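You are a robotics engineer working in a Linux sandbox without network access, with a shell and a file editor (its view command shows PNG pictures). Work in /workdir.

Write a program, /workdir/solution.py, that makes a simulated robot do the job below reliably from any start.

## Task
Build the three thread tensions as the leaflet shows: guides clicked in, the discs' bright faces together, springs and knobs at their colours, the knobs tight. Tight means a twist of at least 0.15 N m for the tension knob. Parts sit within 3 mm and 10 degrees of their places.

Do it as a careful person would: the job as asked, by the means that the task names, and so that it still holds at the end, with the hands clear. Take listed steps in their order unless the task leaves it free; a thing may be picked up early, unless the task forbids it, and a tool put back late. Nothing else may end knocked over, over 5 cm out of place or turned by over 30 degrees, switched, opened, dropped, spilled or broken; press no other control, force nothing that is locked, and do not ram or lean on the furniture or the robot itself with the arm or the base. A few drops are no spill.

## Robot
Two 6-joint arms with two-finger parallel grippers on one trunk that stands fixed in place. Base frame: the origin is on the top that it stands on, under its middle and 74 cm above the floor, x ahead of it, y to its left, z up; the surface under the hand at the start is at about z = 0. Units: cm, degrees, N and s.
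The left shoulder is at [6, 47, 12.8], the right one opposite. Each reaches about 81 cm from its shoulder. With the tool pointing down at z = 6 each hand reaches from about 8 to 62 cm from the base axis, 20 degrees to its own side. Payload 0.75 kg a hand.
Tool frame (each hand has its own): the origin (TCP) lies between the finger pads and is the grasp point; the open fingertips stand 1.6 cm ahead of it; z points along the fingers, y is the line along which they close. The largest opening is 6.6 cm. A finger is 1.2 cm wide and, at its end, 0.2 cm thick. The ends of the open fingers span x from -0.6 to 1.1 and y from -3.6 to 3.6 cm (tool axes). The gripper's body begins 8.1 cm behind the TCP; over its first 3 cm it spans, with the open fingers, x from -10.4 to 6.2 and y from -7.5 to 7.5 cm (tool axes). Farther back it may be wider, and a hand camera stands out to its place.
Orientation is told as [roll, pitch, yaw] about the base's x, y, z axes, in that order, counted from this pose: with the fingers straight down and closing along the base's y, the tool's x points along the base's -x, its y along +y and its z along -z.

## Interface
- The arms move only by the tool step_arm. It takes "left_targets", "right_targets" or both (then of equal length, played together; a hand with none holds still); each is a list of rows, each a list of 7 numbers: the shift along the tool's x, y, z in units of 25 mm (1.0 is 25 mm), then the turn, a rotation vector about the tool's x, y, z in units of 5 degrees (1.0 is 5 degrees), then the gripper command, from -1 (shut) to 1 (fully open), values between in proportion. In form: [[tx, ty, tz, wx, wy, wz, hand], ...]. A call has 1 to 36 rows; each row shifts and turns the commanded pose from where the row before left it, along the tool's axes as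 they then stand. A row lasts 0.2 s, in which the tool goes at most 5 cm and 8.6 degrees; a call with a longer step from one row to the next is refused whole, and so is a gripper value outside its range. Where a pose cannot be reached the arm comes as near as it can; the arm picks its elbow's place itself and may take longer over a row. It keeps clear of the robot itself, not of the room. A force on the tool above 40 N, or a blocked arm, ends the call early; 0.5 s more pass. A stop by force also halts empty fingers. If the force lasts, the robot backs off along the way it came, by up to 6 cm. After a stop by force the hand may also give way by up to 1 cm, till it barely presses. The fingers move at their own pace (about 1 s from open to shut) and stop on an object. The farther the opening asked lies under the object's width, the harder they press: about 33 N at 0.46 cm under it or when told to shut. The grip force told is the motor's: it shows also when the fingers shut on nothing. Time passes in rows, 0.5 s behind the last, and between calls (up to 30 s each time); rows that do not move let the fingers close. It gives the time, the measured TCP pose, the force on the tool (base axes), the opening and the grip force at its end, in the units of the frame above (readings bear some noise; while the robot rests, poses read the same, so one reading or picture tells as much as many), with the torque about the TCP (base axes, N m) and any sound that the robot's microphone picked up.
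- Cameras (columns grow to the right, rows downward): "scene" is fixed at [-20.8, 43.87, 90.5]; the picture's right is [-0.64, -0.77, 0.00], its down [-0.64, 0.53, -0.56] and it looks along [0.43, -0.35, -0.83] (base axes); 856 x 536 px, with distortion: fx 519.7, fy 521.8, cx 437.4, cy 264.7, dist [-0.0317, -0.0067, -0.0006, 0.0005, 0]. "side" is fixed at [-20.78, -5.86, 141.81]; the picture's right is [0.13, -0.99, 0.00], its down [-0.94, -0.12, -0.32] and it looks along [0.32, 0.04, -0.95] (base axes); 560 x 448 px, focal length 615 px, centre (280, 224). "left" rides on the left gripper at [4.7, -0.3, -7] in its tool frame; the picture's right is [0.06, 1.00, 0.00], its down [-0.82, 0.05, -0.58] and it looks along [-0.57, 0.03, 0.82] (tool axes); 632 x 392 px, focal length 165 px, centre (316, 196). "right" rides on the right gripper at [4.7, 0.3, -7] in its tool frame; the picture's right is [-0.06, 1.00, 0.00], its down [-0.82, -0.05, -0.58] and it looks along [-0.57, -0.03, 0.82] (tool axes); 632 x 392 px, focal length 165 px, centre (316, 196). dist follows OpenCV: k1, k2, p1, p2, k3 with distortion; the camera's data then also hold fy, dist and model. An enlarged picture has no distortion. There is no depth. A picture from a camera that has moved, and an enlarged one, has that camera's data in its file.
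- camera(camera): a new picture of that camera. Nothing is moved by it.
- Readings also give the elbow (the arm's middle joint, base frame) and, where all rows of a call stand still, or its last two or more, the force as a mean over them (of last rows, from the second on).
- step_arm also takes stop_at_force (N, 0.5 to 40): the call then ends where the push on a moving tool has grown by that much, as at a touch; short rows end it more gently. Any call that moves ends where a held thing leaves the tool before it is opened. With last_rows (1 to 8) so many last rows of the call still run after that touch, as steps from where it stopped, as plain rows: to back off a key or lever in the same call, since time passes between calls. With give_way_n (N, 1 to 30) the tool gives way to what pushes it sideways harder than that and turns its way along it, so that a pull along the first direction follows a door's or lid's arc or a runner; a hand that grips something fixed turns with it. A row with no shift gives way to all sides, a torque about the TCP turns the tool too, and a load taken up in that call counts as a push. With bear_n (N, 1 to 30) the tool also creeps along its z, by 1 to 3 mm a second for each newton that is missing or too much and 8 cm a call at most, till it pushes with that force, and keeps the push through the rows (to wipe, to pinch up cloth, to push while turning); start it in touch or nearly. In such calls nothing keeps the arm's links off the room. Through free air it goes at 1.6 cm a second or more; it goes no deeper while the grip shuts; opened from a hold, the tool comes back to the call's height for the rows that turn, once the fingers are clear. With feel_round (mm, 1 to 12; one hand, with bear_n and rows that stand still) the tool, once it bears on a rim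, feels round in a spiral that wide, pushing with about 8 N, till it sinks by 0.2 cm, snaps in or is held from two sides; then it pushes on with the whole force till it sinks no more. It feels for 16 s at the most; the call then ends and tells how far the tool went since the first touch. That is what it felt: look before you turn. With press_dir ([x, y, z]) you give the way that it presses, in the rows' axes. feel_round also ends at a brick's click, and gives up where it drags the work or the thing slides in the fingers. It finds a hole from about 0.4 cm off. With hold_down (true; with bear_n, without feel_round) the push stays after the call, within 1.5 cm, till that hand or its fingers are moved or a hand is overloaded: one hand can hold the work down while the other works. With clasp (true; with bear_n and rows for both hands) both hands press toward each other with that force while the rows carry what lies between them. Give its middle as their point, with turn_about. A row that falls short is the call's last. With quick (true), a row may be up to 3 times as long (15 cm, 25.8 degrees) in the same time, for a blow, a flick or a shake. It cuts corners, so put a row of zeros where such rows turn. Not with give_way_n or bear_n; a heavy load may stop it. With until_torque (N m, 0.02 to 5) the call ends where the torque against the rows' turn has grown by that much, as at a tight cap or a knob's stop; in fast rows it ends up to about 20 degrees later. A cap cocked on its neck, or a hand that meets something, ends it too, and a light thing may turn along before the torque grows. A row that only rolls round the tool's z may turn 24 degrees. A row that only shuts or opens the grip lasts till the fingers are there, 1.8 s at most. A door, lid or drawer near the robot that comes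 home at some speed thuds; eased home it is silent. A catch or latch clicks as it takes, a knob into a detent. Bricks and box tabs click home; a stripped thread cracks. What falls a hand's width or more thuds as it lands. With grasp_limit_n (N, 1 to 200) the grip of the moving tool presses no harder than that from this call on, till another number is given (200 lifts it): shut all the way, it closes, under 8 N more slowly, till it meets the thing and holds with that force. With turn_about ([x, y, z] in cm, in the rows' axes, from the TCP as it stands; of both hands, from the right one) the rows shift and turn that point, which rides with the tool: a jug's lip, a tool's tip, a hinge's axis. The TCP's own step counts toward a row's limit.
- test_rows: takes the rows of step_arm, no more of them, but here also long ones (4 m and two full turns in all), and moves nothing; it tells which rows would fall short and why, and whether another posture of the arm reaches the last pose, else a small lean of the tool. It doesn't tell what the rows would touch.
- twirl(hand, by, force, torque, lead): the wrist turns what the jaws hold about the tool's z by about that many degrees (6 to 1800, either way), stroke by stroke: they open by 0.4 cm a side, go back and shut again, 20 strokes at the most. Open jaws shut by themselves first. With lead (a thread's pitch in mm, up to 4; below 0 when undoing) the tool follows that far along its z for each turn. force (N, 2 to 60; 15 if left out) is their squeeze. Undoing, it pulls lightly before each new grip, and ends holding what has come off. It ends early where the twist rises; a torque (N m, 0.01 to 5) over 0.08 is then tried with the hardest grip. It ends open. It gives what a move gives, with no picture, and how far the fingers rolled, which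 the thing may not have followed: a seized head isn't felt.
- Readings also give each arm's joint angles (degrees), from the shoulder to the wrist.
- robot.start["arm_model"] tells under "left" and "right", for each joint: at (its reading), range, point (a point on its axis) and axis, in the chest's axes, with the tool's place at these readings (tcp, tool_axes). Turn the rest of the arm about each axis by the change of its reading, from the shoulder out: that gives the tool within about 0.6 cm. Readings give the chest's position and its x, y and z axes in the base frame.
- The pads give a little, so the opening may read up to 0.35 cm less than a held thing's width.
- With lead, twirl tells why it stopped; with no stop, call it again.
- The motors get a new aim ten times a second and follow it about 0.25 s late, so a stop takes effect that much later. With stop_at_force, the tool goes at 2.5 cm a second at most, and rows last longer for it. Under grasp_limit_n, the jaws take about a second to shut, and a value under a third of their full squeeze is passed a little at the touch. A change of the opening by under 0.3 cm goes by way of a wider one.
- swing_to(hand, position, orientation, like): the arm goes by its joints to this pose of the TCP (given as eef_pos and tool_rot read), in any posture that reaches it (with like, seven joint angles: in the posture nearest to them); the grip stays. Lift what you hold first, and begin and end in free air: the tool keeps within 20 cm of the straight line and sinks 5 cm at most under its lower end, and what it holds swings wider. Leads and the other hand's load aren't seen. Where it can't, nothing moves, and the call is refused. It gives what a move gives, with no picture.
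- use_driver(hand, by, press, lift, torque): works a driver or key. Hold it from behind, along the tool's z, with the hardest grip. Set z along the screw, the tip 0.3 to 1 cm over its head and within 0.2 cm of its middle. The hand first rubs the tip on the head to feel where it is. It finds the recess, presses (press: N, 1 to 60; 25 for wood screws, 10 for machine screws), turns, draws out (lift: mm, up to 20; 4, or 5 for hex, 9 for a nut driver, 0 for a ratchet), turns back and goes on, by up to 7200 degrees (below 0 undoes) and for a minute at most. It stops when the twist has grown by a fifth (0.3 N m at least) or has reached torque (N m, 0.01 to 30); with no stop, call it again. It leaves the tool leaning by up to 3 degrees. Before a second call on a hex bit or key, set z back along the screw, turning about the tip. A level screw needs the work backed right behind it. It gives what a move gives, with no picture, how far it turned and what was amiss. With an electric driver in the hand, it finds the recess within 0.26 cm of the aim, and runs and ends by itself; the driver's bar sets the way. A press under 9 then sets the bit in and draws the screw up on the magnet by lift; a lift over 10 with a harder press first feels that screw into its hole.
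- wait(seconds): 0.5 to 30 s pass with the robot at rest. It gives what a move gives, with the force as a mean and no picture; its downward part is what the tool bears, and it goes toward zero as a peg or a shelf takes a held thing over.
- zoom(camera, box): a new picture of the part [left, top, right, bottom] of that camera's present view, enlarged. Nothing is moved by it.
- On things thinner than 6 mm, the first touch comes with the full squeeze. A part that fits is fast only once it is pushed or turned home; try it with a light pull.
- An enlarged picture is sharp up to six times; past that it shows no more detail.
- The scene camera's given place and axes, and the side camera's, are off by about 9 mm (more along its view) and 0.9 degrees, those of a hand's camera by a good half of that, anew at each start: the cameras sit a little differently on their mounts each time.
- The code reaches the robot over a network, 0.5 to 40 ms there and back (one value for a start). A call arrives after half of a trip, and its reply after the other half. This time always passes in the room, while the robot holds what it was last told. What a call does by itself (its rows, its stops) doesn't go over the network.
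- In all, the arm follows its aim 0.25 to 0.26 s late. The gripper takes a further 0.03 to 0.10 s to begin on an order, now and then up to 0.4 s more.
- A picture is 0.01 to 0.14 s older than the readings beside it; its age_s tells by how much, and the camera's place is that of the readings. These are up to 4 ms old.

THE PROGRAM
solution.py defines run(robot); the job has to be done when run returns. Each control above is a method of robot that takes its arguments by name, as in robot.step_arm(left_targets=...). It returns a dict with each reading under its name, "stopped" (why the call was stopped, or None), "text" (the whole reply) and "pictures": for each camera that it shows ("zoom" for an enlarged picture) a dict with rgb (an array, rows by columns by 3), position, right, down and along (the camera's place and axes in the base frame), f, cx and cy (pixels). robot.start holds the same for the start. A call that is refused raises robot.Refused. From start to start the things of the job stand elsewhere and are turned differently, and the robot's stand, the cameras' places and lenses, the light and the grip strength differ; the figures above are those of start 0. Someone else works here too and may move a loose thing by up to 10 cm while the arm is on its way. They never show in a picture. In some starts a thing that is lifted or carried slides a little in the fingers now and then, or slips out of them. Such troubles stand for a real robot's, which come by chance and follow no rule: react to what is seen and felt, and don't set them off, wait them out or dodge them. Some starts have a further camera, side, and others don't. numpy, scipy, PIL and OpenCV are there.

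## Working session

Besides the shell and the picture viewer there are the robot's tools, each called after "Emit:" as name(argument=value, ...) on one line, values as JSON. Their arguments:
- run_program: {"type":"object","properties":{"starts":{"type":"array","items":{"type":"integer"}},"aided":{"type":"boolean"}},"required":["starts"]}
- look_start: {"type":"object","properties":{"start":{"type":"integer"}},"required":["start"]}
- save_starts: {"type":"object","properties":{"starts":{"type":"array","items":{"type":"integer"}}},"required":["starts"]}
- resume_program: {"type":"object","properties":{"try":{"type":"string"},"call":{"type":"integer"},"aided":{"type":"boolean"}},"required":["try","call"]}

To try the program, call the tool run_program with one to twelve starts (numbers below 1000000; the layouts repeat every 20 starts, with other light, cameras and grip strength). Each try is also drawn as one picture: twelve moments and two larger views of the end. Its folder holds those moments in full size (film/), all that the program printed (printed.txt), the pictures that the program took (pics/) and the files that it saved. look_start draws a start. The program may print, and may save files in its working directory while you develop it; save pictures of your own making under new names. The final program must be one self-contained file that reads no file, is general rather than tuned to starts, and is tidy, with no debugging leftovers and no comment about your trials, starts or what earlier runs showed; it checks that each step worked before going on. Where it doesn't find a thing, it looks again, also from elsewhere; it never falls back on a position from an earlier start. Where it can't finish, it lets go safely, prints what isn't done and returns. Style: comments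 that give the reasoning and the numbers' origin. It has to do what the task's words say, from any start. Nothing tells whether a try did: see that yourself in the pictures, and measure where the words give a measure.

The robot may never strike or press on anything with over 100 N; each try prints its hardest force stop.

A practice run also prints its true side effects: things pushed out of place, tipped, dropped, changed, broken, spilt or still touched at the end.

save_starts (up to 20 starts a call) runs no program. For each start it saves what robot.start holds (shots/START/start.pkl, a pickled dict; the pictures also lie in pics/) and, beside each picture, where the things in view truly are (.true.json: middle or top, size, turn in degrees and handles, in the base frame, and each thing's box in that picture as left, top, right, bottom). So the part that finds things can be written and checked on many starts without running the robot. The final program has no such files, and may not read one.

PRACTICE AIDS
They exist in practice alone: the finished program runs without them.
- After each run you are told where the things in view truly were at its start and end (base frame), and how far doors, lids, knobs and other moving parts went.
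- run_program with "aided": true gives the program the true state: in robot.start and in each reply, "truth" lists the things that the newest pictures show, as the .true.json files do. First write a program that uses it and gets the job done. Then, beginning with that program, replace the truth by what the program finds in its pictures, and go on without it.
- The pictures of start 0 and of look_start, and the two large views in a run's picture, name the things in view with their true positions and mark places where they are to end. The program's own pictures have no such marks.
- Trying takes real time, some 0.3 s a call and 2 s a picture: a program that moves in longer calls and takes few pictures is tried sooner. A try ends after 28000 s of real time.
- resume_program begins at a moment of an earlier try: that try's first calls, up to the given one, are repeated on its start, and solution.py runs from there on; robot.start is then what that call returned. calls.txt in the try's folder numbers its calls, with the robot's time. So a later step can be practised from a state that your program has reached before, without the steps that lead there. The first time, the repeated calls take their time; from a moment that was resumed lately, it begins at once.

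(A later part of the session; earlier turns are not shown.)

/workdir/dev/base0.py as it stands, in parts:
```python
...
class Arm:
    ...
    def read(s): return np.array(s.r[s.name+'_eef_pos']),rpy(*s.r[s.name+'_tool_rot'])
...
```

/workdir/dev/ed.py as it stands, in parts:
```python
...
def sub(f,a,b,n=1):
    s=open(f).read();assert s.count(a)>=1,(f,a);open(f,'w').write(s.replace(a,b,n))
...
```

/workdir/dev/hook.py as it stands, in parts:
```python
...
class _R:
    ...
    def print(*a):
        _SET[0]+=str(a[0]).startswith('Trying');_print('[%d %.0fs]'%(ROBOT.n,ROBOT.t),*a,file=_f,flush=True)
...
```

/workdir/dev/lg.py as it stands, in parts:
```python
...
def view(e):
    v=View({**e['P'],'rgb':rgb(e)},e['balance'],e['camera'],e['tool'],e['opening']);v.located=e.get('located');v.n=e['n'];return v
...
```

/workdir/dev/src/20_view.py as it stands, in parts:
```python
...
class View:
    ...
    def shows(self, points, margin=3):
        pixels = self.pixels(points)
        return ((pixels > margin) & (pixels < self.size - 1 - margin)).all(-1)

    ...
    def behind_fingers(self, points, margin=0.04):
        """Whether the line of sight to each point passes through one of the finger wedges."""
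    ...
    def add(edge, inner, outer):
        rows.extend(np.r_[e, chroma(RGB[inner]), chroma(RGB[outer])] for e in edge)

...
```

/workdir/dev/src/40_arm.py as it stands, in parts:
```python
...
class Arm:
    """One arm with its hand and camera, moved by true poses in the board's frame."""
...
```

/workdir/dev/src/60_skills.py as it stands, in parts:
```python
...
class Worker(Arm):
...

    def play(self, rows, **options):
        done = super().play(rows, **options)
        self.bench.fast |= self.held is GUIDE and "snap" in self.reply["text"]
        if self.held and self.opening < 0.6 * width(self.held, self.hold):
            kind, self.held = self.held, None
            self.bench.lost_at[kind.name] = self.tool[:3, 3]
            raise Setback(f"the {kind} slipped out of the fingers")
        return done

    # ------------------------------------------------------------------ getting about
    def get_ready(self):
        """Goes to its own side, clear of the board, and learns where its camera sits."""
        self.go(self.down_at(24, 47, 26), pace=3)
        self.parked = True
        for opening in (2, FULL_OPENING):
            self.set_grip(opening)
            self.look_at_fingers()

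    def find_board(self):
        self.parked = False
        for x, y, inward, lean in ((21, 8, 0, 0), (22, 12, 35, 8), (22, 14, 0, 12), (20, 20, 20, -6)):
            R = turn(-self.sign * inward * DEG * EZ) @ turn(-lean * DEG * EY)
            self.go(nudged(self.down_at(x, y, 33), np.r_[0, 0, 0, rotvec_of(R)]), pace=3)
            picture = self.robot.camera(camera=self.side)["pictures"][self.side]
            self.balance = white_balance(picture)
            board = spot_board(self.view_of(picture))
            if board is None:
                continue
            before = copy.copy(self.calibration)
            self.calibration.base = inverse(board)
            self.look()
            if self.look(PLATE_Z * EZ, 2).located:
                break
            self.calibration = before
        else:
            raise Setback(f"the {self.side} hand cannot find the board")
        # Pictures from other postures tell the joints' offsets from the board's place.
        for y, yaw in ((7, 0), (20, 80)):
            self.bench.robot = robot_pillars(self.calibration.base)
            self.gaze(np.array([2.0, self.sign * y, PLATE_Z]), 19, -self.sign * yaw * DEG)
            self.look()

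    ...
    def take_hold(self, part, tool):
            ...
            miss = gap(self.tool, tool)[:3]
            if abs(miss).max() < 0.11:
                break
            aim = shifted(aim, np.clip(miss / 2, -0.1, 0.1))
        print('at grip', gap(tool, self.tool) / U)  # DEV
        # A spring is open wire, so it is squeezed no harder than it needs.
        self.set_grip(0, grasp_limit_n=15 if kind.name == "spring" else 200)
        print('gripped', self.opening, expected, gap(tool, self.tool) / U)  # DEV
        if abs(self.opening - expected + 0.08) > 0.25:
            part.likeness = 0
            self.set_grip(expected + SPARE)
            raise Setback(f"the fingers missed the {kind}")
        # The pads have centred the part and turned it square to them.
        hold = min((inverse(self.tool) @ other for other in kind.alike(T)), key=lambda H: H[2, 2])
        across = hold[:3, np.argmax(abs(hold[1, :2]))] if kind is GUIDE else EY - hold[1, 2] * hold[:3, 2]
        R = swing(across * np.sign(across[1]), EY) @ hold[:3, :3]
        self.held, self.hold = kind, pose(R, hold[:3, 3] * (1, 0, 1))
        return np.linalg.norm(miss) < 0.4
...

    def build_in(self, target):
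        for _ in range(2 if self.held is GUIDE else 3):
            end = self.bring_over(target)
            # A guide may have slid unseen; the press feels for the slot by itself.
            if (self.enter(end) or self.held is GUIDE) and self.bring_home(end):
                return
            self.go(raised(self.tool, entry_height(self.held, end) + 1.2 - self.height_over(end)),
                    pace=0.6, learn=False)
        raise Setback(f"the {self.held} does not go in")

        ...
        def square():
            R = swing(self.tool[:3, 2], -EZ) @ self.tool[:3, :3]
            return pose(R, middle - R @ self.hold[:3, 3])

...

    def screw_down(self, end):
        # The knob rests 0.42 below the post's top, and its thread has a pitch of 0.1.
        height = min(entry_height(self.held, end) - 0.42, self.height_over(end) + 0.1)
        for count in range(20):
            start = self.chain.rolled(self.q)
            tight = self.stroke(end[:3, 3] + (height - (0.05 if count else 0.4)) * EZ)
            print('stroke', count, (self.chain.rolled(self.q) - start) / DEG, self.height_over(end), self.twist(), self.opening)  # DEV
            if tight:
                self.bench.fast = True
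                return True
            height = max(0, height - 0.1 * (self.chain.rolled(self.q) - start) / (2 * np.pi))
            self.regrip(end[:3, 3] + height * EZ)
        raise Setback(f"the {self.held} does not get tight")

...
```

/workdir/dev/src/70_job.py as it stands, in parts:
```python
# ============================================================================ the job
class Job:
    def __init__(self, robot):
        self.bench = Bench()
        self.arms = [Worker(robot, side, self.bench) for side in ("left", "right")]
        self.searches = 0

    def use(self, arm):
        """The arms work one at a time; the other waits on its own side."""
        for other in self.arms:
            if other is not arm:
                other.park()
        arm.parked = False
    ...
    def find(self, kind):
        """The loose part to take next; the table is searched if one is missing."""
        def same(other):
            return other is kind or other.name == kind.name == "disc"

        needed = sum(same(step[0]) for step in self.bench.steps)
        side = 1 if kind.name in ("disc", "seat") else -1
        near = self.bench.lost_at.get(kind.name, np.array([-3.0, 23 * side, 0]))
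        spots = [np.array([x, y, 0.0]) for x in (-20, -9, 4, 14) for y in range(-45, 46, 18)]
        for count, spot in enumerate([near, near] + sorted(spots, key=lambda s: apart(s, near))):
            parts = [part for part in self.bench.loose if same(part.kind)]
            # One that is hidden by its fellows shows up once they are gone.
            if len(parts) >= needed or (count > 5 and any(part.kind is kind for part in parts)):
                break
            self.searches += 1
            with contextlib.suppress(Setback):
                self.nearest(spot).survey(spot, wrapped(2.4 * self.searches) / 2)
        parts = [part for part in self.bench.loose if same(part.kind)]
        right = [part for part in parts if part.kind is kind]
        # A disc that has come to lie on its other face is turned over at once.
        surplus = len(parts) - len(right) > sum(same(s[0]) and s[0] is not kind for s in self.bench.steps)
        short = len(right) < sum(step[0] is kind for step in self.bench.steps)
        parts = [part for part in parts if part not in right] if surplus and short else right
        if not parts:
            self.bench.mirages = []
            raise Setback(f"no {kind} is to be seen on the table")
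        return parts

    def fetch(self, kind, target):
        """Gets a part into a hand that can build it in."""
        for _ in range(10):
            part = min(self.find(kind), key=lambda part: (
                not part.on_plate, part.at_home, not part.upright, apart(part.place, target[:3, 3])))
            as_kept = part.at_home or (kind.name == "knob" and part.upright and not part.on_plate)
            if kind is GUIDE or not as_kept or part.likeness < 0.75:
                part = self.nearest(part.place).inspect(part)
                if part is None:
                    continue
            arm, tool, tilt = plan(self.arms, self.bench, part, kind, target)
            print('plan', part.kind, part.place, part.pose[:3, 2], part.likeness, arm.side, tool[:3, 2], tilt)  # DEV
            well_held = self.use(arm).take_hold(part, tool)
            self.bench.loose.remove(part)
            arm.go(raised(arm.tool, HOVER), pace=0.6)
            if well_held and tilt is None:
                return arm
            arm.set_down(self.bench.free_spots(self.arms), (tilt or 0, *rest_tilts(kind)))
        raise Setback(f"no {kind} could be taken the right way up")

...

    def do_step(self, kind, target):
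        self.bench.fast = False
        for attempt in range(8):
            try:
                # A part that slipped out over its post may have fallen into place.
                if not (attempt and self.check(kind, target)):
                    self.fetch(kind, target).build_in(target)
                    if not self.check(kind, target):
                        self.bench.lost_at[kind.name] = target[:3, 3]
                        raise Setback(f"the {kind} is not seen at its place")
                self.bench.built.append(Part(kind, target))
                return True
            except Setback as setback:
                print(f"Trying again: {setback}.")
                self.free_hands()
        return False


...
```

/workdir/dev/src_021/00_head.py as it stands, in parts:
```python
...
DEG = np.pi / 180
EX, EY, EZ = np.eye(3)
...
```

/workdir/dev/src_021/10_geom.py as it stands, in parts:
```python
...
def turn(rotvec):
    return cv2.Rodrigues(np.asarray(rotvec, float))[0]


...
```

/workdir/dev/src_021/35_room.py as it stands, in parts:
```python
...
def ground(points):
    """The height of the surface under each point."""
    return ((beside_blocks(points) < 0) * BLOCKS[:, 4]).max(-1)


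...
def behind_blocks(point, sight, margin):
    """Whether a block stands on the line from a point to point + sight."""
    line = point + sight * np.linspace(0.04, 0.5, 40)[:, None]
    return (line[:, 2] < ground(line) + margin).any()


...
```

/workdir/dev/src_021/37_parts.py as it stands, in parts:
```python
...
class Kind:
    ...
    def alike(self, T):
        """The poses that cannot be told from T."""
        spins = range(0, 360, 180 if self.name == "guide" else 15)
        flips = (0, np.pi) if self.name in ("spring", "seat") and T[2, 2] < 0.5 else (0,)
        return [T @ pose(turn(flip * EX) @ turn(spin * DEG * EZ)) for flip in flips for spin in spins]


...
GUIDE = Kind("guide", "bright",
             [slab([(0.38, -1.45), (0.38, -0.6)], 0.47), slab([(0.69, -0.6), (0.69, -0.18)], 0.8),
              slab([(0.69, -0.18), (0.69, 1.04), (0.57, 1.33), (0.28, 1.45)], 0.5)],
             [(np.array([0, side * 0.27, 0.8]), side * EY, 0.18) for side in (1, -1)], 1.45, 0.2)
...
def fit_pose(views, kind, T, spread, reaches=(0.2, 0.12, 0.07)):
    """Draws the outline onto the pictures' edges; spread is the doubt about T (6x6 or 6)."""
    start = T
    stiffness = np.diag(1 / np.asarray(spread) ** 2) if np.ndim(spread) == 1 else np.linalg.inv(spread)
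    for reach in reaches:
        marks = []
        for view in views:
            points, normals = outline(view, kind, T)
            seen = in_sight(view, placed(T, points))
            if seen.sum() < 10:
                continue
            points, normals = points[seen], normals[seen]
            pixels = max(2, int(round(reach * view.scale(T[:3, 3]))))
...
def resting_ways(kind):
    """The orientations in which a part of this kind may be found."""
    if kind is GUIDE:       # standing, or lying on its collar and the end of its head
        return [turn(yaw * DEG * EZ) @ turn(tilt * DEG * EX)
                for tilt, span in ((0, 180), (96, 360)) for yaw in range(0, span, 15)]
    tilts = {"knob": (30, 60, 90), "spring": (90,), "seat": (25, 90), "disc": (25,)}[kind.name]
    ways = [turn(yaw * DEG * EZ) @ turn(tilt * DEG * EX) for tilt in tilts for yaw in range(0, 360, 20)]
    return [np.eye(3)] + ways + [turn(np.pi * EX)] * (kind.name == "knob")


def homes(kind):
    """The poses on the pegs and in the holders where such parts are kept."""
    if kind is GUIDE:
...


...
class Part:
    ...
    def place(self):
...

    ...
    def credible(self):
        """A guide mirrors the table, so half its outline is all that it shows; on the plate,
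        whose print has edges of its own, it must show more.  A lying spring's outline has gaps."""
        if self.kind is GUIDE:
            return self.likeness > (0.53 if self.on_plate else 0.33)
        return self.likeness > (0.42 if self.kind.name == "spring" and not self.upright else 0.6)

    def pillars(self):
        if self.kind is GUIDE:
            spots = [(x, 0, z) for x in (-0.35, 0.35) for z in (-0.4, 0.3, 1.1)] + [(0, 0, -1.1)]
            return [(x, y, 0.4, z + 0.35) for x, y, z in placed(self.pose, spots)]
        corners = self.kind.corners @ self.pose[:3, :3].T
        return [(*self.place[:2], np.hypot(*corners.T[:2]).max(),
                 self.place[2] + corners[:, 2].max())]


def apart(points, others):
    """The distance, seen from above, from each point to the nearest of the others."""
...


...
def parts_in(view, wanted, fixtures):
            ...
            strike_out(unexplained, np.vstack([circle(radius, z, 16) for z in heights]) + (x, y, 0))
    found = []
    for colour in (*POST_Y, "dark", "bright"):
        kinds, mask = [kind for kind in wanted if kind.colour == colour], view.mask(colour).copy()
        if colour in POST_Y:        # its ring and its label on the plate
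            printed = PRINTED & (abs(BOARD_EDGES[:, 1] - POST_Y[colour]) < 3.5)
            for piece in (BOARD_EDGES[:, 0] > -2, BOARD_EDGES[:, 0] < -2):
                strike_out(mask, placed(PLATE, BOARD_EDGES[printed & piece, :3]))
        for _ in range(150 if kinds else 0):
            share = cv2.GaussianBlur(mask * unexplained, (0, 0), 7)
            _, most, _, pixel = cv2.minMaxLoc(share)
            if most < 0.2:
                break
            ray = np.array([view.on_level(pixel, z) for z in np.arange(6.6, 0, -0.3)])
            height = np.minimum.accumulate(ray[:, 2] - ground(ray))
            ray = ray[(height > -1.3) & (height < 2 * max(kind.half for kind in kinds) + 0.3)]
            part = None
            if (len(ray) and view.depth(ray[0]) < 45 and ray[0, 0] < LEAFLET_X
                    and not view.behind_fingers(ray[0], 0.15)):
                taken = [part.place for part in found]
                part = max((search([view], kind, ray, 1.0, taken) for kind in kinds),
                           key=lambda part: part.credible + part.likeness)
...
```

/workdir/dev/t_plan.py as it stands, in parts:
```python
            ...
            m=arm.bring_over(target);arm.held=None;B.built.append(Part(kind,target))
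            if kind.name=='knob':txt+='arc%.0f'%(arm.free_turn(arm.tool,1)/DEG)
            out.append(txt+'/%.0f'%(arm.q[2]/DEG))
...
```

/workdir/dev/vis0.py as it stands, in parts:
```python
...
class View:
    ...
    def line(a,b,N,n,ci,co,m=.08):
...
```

```bash
cd /workdir/dev; sed -i 's/arm.free_turn(arm.tool,1)/arm.free_turn(arm.tool,arm.q,1)/' t_plan.py;  (timeout 500 python3 t_plan.py 5 12 18 9 & timeout 500 python3 t_plan.py 11 0 10 13 19; wait) 2>&1 | cut -c1-400
```

```text
5 [20.2 -9.5] 16s rows 1324 guy:R10/66 gur:R10/104 diy:L0/62 dig:L10/47 dir:R30/135 diy:L0/62 dig:L10/47 dir:R30/135 sey:L0/62 seg:L10/47 ser:L30/49 spy:R0/78 spg:R0/97 spr:R0/112 kny:R0arc260/79 kng:R0arc260/98 knr:R0arc260/113
11 [15.2  5.5] 20s rows 1524 guy:R20/56 gur:R14>(9,-5;96)R56>(9,-5;0)L10/82 diy:L0/108 dig:L0/91 dir:L10/65 diy:L0/108 dig:L0/91 dir:L0/70 sey:L0/108 seg:L0/91 ser:L0/70 spy:R20/56 spg:R0/53 spr:R0/79 kny:R0>(9,-5;0)L0arc260/108 kng:R0arc260/54 knr:R0arc180/79
12 [15.2 -4.5] 15s rows 1102 guy:R10/79 gur:R10/97 diy:L0/83 dig:L0/58 dir:L10/36 diy:L0/83 dig:L0/58 dir:L10/36 sey:L0/83 seg:L0/58 ser:L20/59 spy:R0/66 spg:R0/88 spr:R0/105 kny:R10arc190/57 kng:R0arc260/89 knr:R0arc260/106
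0 [20.2 10.5] 16s rows 1212 guy:R30/41 gur:R10/70 diy:L0/115 dig:L0/100 dir:L20/78 diy:L0/115 dig:L0/100 dir:L0/82 sey:L0/115 seg:L0/100 ser:L0/82 spy:L20/130 spg:R10/40 spr:R0/57 kny:R0>(9,-11;0)L0arc260/114 kng:L0arc260/100 knr:R0arc260/58
10 [25.2 10.5] 14s rows 1200 guy:L10/100 gur:R10/62 diy:L0/109 dig:L0/95 dir:L0/77 diy:L0/109 dig:L0/95 dir:L0/77 sey:L0/109 seg:L0/95 ser:L0/76 spy:L20/125 spg:R20/54 spr:R0/49 kny:R0>(-13,-11;0)L0arc260/109 kng:L0arc260/95 knr:R0arc260/50
18 [25.2 -4.5] 22s rows 1188 guy:R10/66 gur:R4>(-19,-6;96)R36>(-19,-6;0)R10/104 diy:L0/73 dig:L10/63 dir:L20/49 diy:L0/73 dig:L10/63 dir:L20/49 sey:L0/73 seg:L10/61 ser:L20/49 spy:R0/54 spg:R0/79 spr:R0/96 kny:R0arc260/55 kng:R0arc260/80 knr:R0arc260/97
13 [15.2  5.5] 16s rows 1264 guy:R30/71 gur:R10/90 diy:L0/108 dig:L0/91 dir:L10/65 diy:L0/108 dig:L0/91 dir:L0/70 sey:L0/108 seg:L0/91 ser:L0/70 spy:R20/56 spg:R0/53 spr:R0/79 kny:R0>(9,-6;0)L0arc260/108 kng:R0arc260/54 knr:R0arc180/79
9 [15.2  0.5] 15s rows 1270 guy:R10/64 gur:R10/86 diy:L0/97 dig:L0/77 dir:L0/49 diy:L0/97 dig:L0/77 dir:L0/49 sey:L0/96 seg:L0/77 ser:L0/48 spy:R10/61 spg:R0/73 spr:R0/93 kny:R9>(9,0;0)L0arc260/96 kng:R0arc190/73 knr:R0arc260/94
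19 [15.2  5.5] 15s rows 1302 guy:R10/37 gur:R10/68 diy:L0/108 dig:L0/92 dir:L10/65 diy:L0/109 dig:L0/92 dir:L0/71 sey:L0/108 seg:L0/91 ser:L0/70 spy:R20/56 spg:R0/53 spr:R0/79 kny:R0>(9,-6;0)L0arc260/108 kng:R0arc260/54 knr:R0arc180/79
```

```bash
cd /workdir; cat > dev/final.sh <<'E'
#!/bin/bash
cd /workdir; out=${1:-solution.py}
cat dev/src/*.py | grep -v '# DEV$' | python3 -c "import sys;print(sys.stdin.read().rstrip())" > $out
python3 -m py_compile $out; wc -l $out; md5sum $out
E
bash dev/final.sh /tmp/final.py; awk 'length>100{print FILENAME":"FNR": "length": "$0}' /tmp/final.py; python3 - <<'E'
import ast,re,collections
s=open('/tmp/final.py').read();t=ast.parse(s)
names=collections.Counter(re.findall(r'[A-Za-z_]\w*',re.sub(r'""".*?"""|#[^\n]*','',s,flags=re.S)))
d=set()
for n in ast.walk(t):
    if isinstance(n,(ast.FunctionDef,ast.ClassDef)):d.add(n.name)
    if isinstance(n,ast.Name) and isinstance(n.ctx,ast.Store):d.add(n.id)
    if isinstance(n,ast.Attribute) and isinstance(n.ctx,ast.Store):d.add(n.attr)
    if isinstance(n,ast.arg):d.add(n.arg)
print([x for x in d if names[x]<2])
print([n.name for n in ast.walk(t) if isinstance(n,(ast.FunctionDef,ast.ClassDef)) and not ast.get_docstring(n) and n.end_lineno-n.lineno>5])
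E
grep -n -i "trial\|start [0-9]\|run [0-9]\|debug\|print(" /tmp/final.py
```

```text
1960 /tmp/final.py
a2585b8865952892d2aef7f9011e955b  /tmp/final.py
/tmp/final.py:520: 101:     within = (np.hypot(line[:, :1] - x, line[:, 1:2] - y) < radius + 0.6) & (line[:, 2:] < top + 0.6)
/tmp/final.py:561: 102:         return [T @ pose(turn(flip * EX) @ turn(spin * DEG * EZ)) for flip in flips for spin in spins]
/tmp/final.py:626: 107:     return view.shows(points) & ~view.behind_fingers(points, -0.03) & (points[:, 2] > ground(points) - 0.1)
/tmp/final.py:650: 103:     stiffness = np.diag(1 / np.asarray(spread) ** 2) if np.ndim(spread) == 1 else np.linalg.inv(spread)
/tmp/final.py:673: 107:                 information, pull = information + J.T @ (J * weight[:, None]), pull + J.T @ (weight * miss)
/tmp/final.py:684: 104:     ways = [turn(yaw * DEG * EZ) @ turn(tilt * DEG * EX) for tilt in tilts for yaw in range(0, 360, 20)]
/tmp/final.py:723: 101:         return self.upright and any(abs(self.place - T[:3, 3]).max() < 0.4 for T in homes(self.kind))
/tmp/final.py:763: 102:         merit[spots[:, 2] > ground(spots) + np.hypot(kind.radius, kind.half)] = -9     # it would fall
/tmp/final.py:816: 101:             if part and part.credible and not behind_blocks(part.place, view.eye - part.place, -0.3):
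/tmp/final.py:1414: 102:         for x, y, inward, lean in ((21, 8, 0, 0), (22, 12, 35, 8), (22, 14, 0, 12), (20, 20, 20, -6)):
/tmp/final.py:1575: 105:         T = fit_pose([view], kind, part.pose, (0.3, 0.3, 0.02, 0.01, 0.01, 0.1), (0.35, 0.2, 0.12, 0.07))
/tmp/final.py:1600: 106:         across = hold[:3, np.argmax(abs(hold[1, :2]))] if kind is GUIDE else EY - hold[1, 2] * hold[:3, 2]
/tmp/final.py:1715: 102:         skill = {"guide": self.click_in, "knob": self.screw_down}.get(self.held.name, self.slide_down)
/tmp/final.py:1868: 106:         surplus = len(parts) - len(right) > sum(same(s[0]) and s[0] is not kind for s in self.bench.steps)
/tmp/final.py:1880: 101:                 not part.on_plate, part.at_home, not part.upright, apart(part.place, target[:3, 3])))
['run', '__str__']
['Job', 'run', '__init__', '__init__', 'pillars', '__init__', '__init__', 'correct', 'learn', '__init__', 'play', 'find_board', 'build_in', 'screw_down', 'get_ready', 'do_step']
1938:                print(f"Trying again: {setback}.")
1951:        print(f"Giving up: {trouble}.")
1958:        print(f"Not done: the {kind} of the {post} tension.")
1960:        print("The three tensions are built.")
```

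```bash
cd /workdir; cat > /tmp/e.py <<'E'
import sys;sys.path.insert(0,'/workdir/dev')
from ed import *
sub('35_room.py','''    within = (np.hypot(line[:, :1] - x, line[:, 1:2] - y) < radius + 0.6) & (line[:, 2:] < top + 0.6)
    return within.any() or behind_blocks(point, sight, 0.3)
''','''    beside = np.hypot(line[:, :1] - x, line[:, 1:2] - y) - radius
    return (np.maximum(beside, line[:, 2:] - top) < 0.6).any() or behind_blocks(point, sight, 0.3)
''')
f='37_parts.py'
sub(f,'''        spins = range(0, 360, 180 if self.name == "guide" else 15)
''','''        spins = np.arange(0, 360, 180 if self.name == "guide" else 15) * DEG
''')
sub(f,'turn(spin * DEG * EZ)) for flip','turn(spin * EZ)) for flip')
sub(f,'''    return view.shows(points) & ~view.behind_fingers(points, -0.03) & (points[:, 2] > ground(points) - 0.1)
''','''    sunk = points[:, 2] <= ground(points) - 0.1
    return view.shows(points) & ~view.behind_fingers(points, -0.03) & ~sunk
''')
sub(f,'''    """Draws the outline onto the pictures' edges; spread is the doubt about T (6x6 or 6)."""
    start = T
    stiffness = np.diag(1 / np.asarray(spread) ** 2) if np.ndim(spread) == 1 else np.linalg.inv(spread)
''','''    """Draws the outline onto the pictures' edges, looking ever less far (reaches, in cm).

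    spread is the doubt about T: six standard deviations, or their covariance.
    """
    start = T
    stiffness = np.linalg.inv(np.diag(np.square(spread)) if np.ndim(spread) == 1 else spread)
''')
sub(f,'''                information, pull = information + J.T @ (J * weight[:, None]), pull + J.T @ (weight * miss)
''','''                information += J.T @ (J * weight[:, None])
                pull += J.T @ (weight * miss)
''')
sub(f,'''    ways = [turn(yaw * DEG * EZ) @ turn(tilt * DEG * EX) for tilt in tilts for yaw in range(0, 360, 20)]
''','''    ways = [turn(yaw * DEG * EZ) @ turn(tilt * DEG * EX)
            for tilt in tilts for yaw in range(0, 360, 20)]
''')
sub(f,'''    tilts = {"knob": (30''','''    # On its side, or leaning on the edge of the board.
    tilts = {"knob": (30''')
sub(f,'''        return self.upright and any(abs(self.place - T[:3, 3]).max() < 0.4 for T in homes(self.kind))
''','''        misses = [abs(self.place - T[:3, 3]).max() for T in homes(self.kind)]
        return self.upright and min(misses, default=9) < 0.4
''')
sub(f,'''        merit[spots[:, 2] > ground(spots) + np.hypot(kind.radius, kind.half)] = -9     # it would fall
''','''        would_fall = spots[:, 2] > ground(spots) + np.hypot(kind.radius, kind.half)
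        merit[would_fall] = -9
''')
sub(f,'''            if part and part.credible and not behind_blocks(part.place, view.eye - part.place, -0.3):
''','''            if (part and part.credible
                    and not behind_blocks(part.place, view.eye - part.place, -0.3)):
''')
sub(f,'''        for _ in range(150 if kinds else 0):
''','''        for _ in range(150 if kinds else 0):        # patch by patch, the largest first
''')
sub(f,'''            ray = np.array([view.on_level''','''            # The part is somewhere on the line of sight, where that passes close over the ground.
            ray = np.array([view.on_level''')
sub(f,'''        """A guide mirrors the table, so half its outline is all that it shows; on the plate,
        whose print has edges of its own, it must show more.  A lying spring's outline has gaps."""
''','''        """Whether enough of the outline was seen.

        A guide mirrors the table, so half its outline is all that it shows; on the plate,
        whose print has edges of its own, it must show more.  A lying spring's has gaps.
        """
''')
sub(f,'''    def pillars(self):
''','''    def pillars(self):
        """The part as an obstacle: rows of x, y, radius and top."""
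''')
f='60_skills.py'
sub(f,'''    def find_board(self):
        self.parked = False
        for x, y, inward, lean in ((21, 8, 0, 0), (22, 12, 35, 8), (22, 14, 0, 12), (20, 20, 20, -6)):
''','''    def find_board(self):
        """Looks down on the table, from one outlook after another, till the board is found."""
        outlooks = (21, 8, 0, 0), (22, 12, 35, 8), (22, 14, 0, 12), (20, 20, 20, -6)
        for x, y, inward, lean in outlooks:
''')
sub(f,'''        T = fit_pose([view], kind, part.pose, (0.3, 0.3, 0.02, 0.01, 0.01, 0.1), (0.35, 0.2, 0.12, 0.07))
''','''        T = fit_pose([view], kind, part.pose, spread=(0.3, 0.3, 0.02, 0.01, 0.01, 0.1),
                     reaches=(0.35, 0.2, 0.12, 0.07))
''')
sub(f,'''        across = hold[:3, np.argmax(abs(hold[1, :2]))] if kind is GUIDE else EY - hold[1, 2] * hold[:3, 2]
''','''        if kind is GUIDE:
            across = hold[:3, np.argmax(abs(hold[1, :2]))]
        else:
            across = EY - hold[1, 2] * hold[:3, 2]
''')
sub(f,'''        skill = {"guide": self.click_in, "knob": self.screw_down}.get(self.held.name, self.slide_down)
        try:
            home = skill(end)
''','''        skills = {"guide": self.click_in, "knob": self.screw_down}
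        try:
            home = skills.get(self.held.name, self.slide_down)(end)
''')
sub(f,'''        if abs(self.opening - expected + 0.08) > 0.25:
''','''        if abs(self.opening - expected + 0.08) > 0.25:      # the pads give by 0.08
''')
sub(f,'''    def play(self, rows, **options):
''','''    def play(self, rows, **options):
        """As Arm.play, listening for a guide's snap and feeling for a lost part."""
''')
sub(f,'''    def build_in(self, target):
''','''    def build_in(self, target):
        """Puts the held part in its place; if it catches, it is lifted and measured again."""
''')
sub(f,'''    def screw_down(self, end):
''','''    def screw_down(self, end):
        """Turns a knob down its post, stroke by stroke, till it is tight: some six turns."""
''')
f='70_job.py'
sub(f,'''class Job:
''','''class Job:
    """Works through the leaflet's steps with whichever arm suits each part."""

''')
sub(f,'''    def get_ready(self):
''','''    def get_ready(self):
        """Each arm finds the board and looks over the parts on its own side."""
''')
sub(f,'''        """The loose part to take next; the table is searched if one is missing."""
        def same(other):
            return other is kind or other.name == kind.name == "disc"

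        needed = sum(same(step[0]) for step in self.bench.steps)
''','''        """The loose parts to choose the next from; the table is searched if one is missing."""
        def same(other):
            return other is kind or other.name == kind.name == "disc"

        needed = [step[0] for step in self.bench.steps if same(step[0])]
''')
sub(f,'len(parts) >= needed or','len(parts) >= len(needed) or')
sub(f,'''        right = [part for part in parts if part.kind is kind]
        # A disc that has come to lie on its other face is turned over at once.
        surplus = len(parts) - len(right) > sum(same(s[0]) and s[0] is not kind for s in self.bench.steps)
        short = len(right) < sum(step[0] is kind for step in self.bench.steps)
        parts = [part for part in parts if part not in right] if surplus and short else right
''','''        others = [part for part in parts if part.kind is not kind]
        parts = [part for part in parts if part.kind is kind]
        # A disc that has come to lie on its other face is turned over at once.
        if len(parts) < needed.count(kind) and len(others) > len(needed) - needed.count(kind):
            return others
''')
sub(f,'''        for _ in range(10):
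            part = min(self.find(kind), key=lambda part: (
                not part.on_plate, part.at_home, not part.upright, apart(part.place, target[:3, 3])))
''','''        def order(part):        # strays first, since they stand in the way of the others
            distance = apart(part.place, target[:3, 3])
            return not part.on_plate, part.at_home, not part.upright, distance

        for _ in range(10):
            part = min(self.find(kind), key=order)
''')
sub(f,'''    def do_step(self, kind, target):
''','''    def do_step(self, kind, target):
        """Builds in one part, anew after each setback; tells if it was seen at its place."""
''')
E
python3 /tmp/e.py; bash dev/final.sh /tmp/final.py; awk 'length>100{print FILENAME":"FNR": "length": "$0}' /tmp/final.py; bash dev/build.sh
```

```text
1990 /tmp/final.py
ab69a2a38340f2c96182631bee9cb7d1  /tmp/final.py
/tmp/final.py:1886: 101:             if len(parts) >= len(needed) or (count > 5 and any(part.kind is kind for part in parts)):
```

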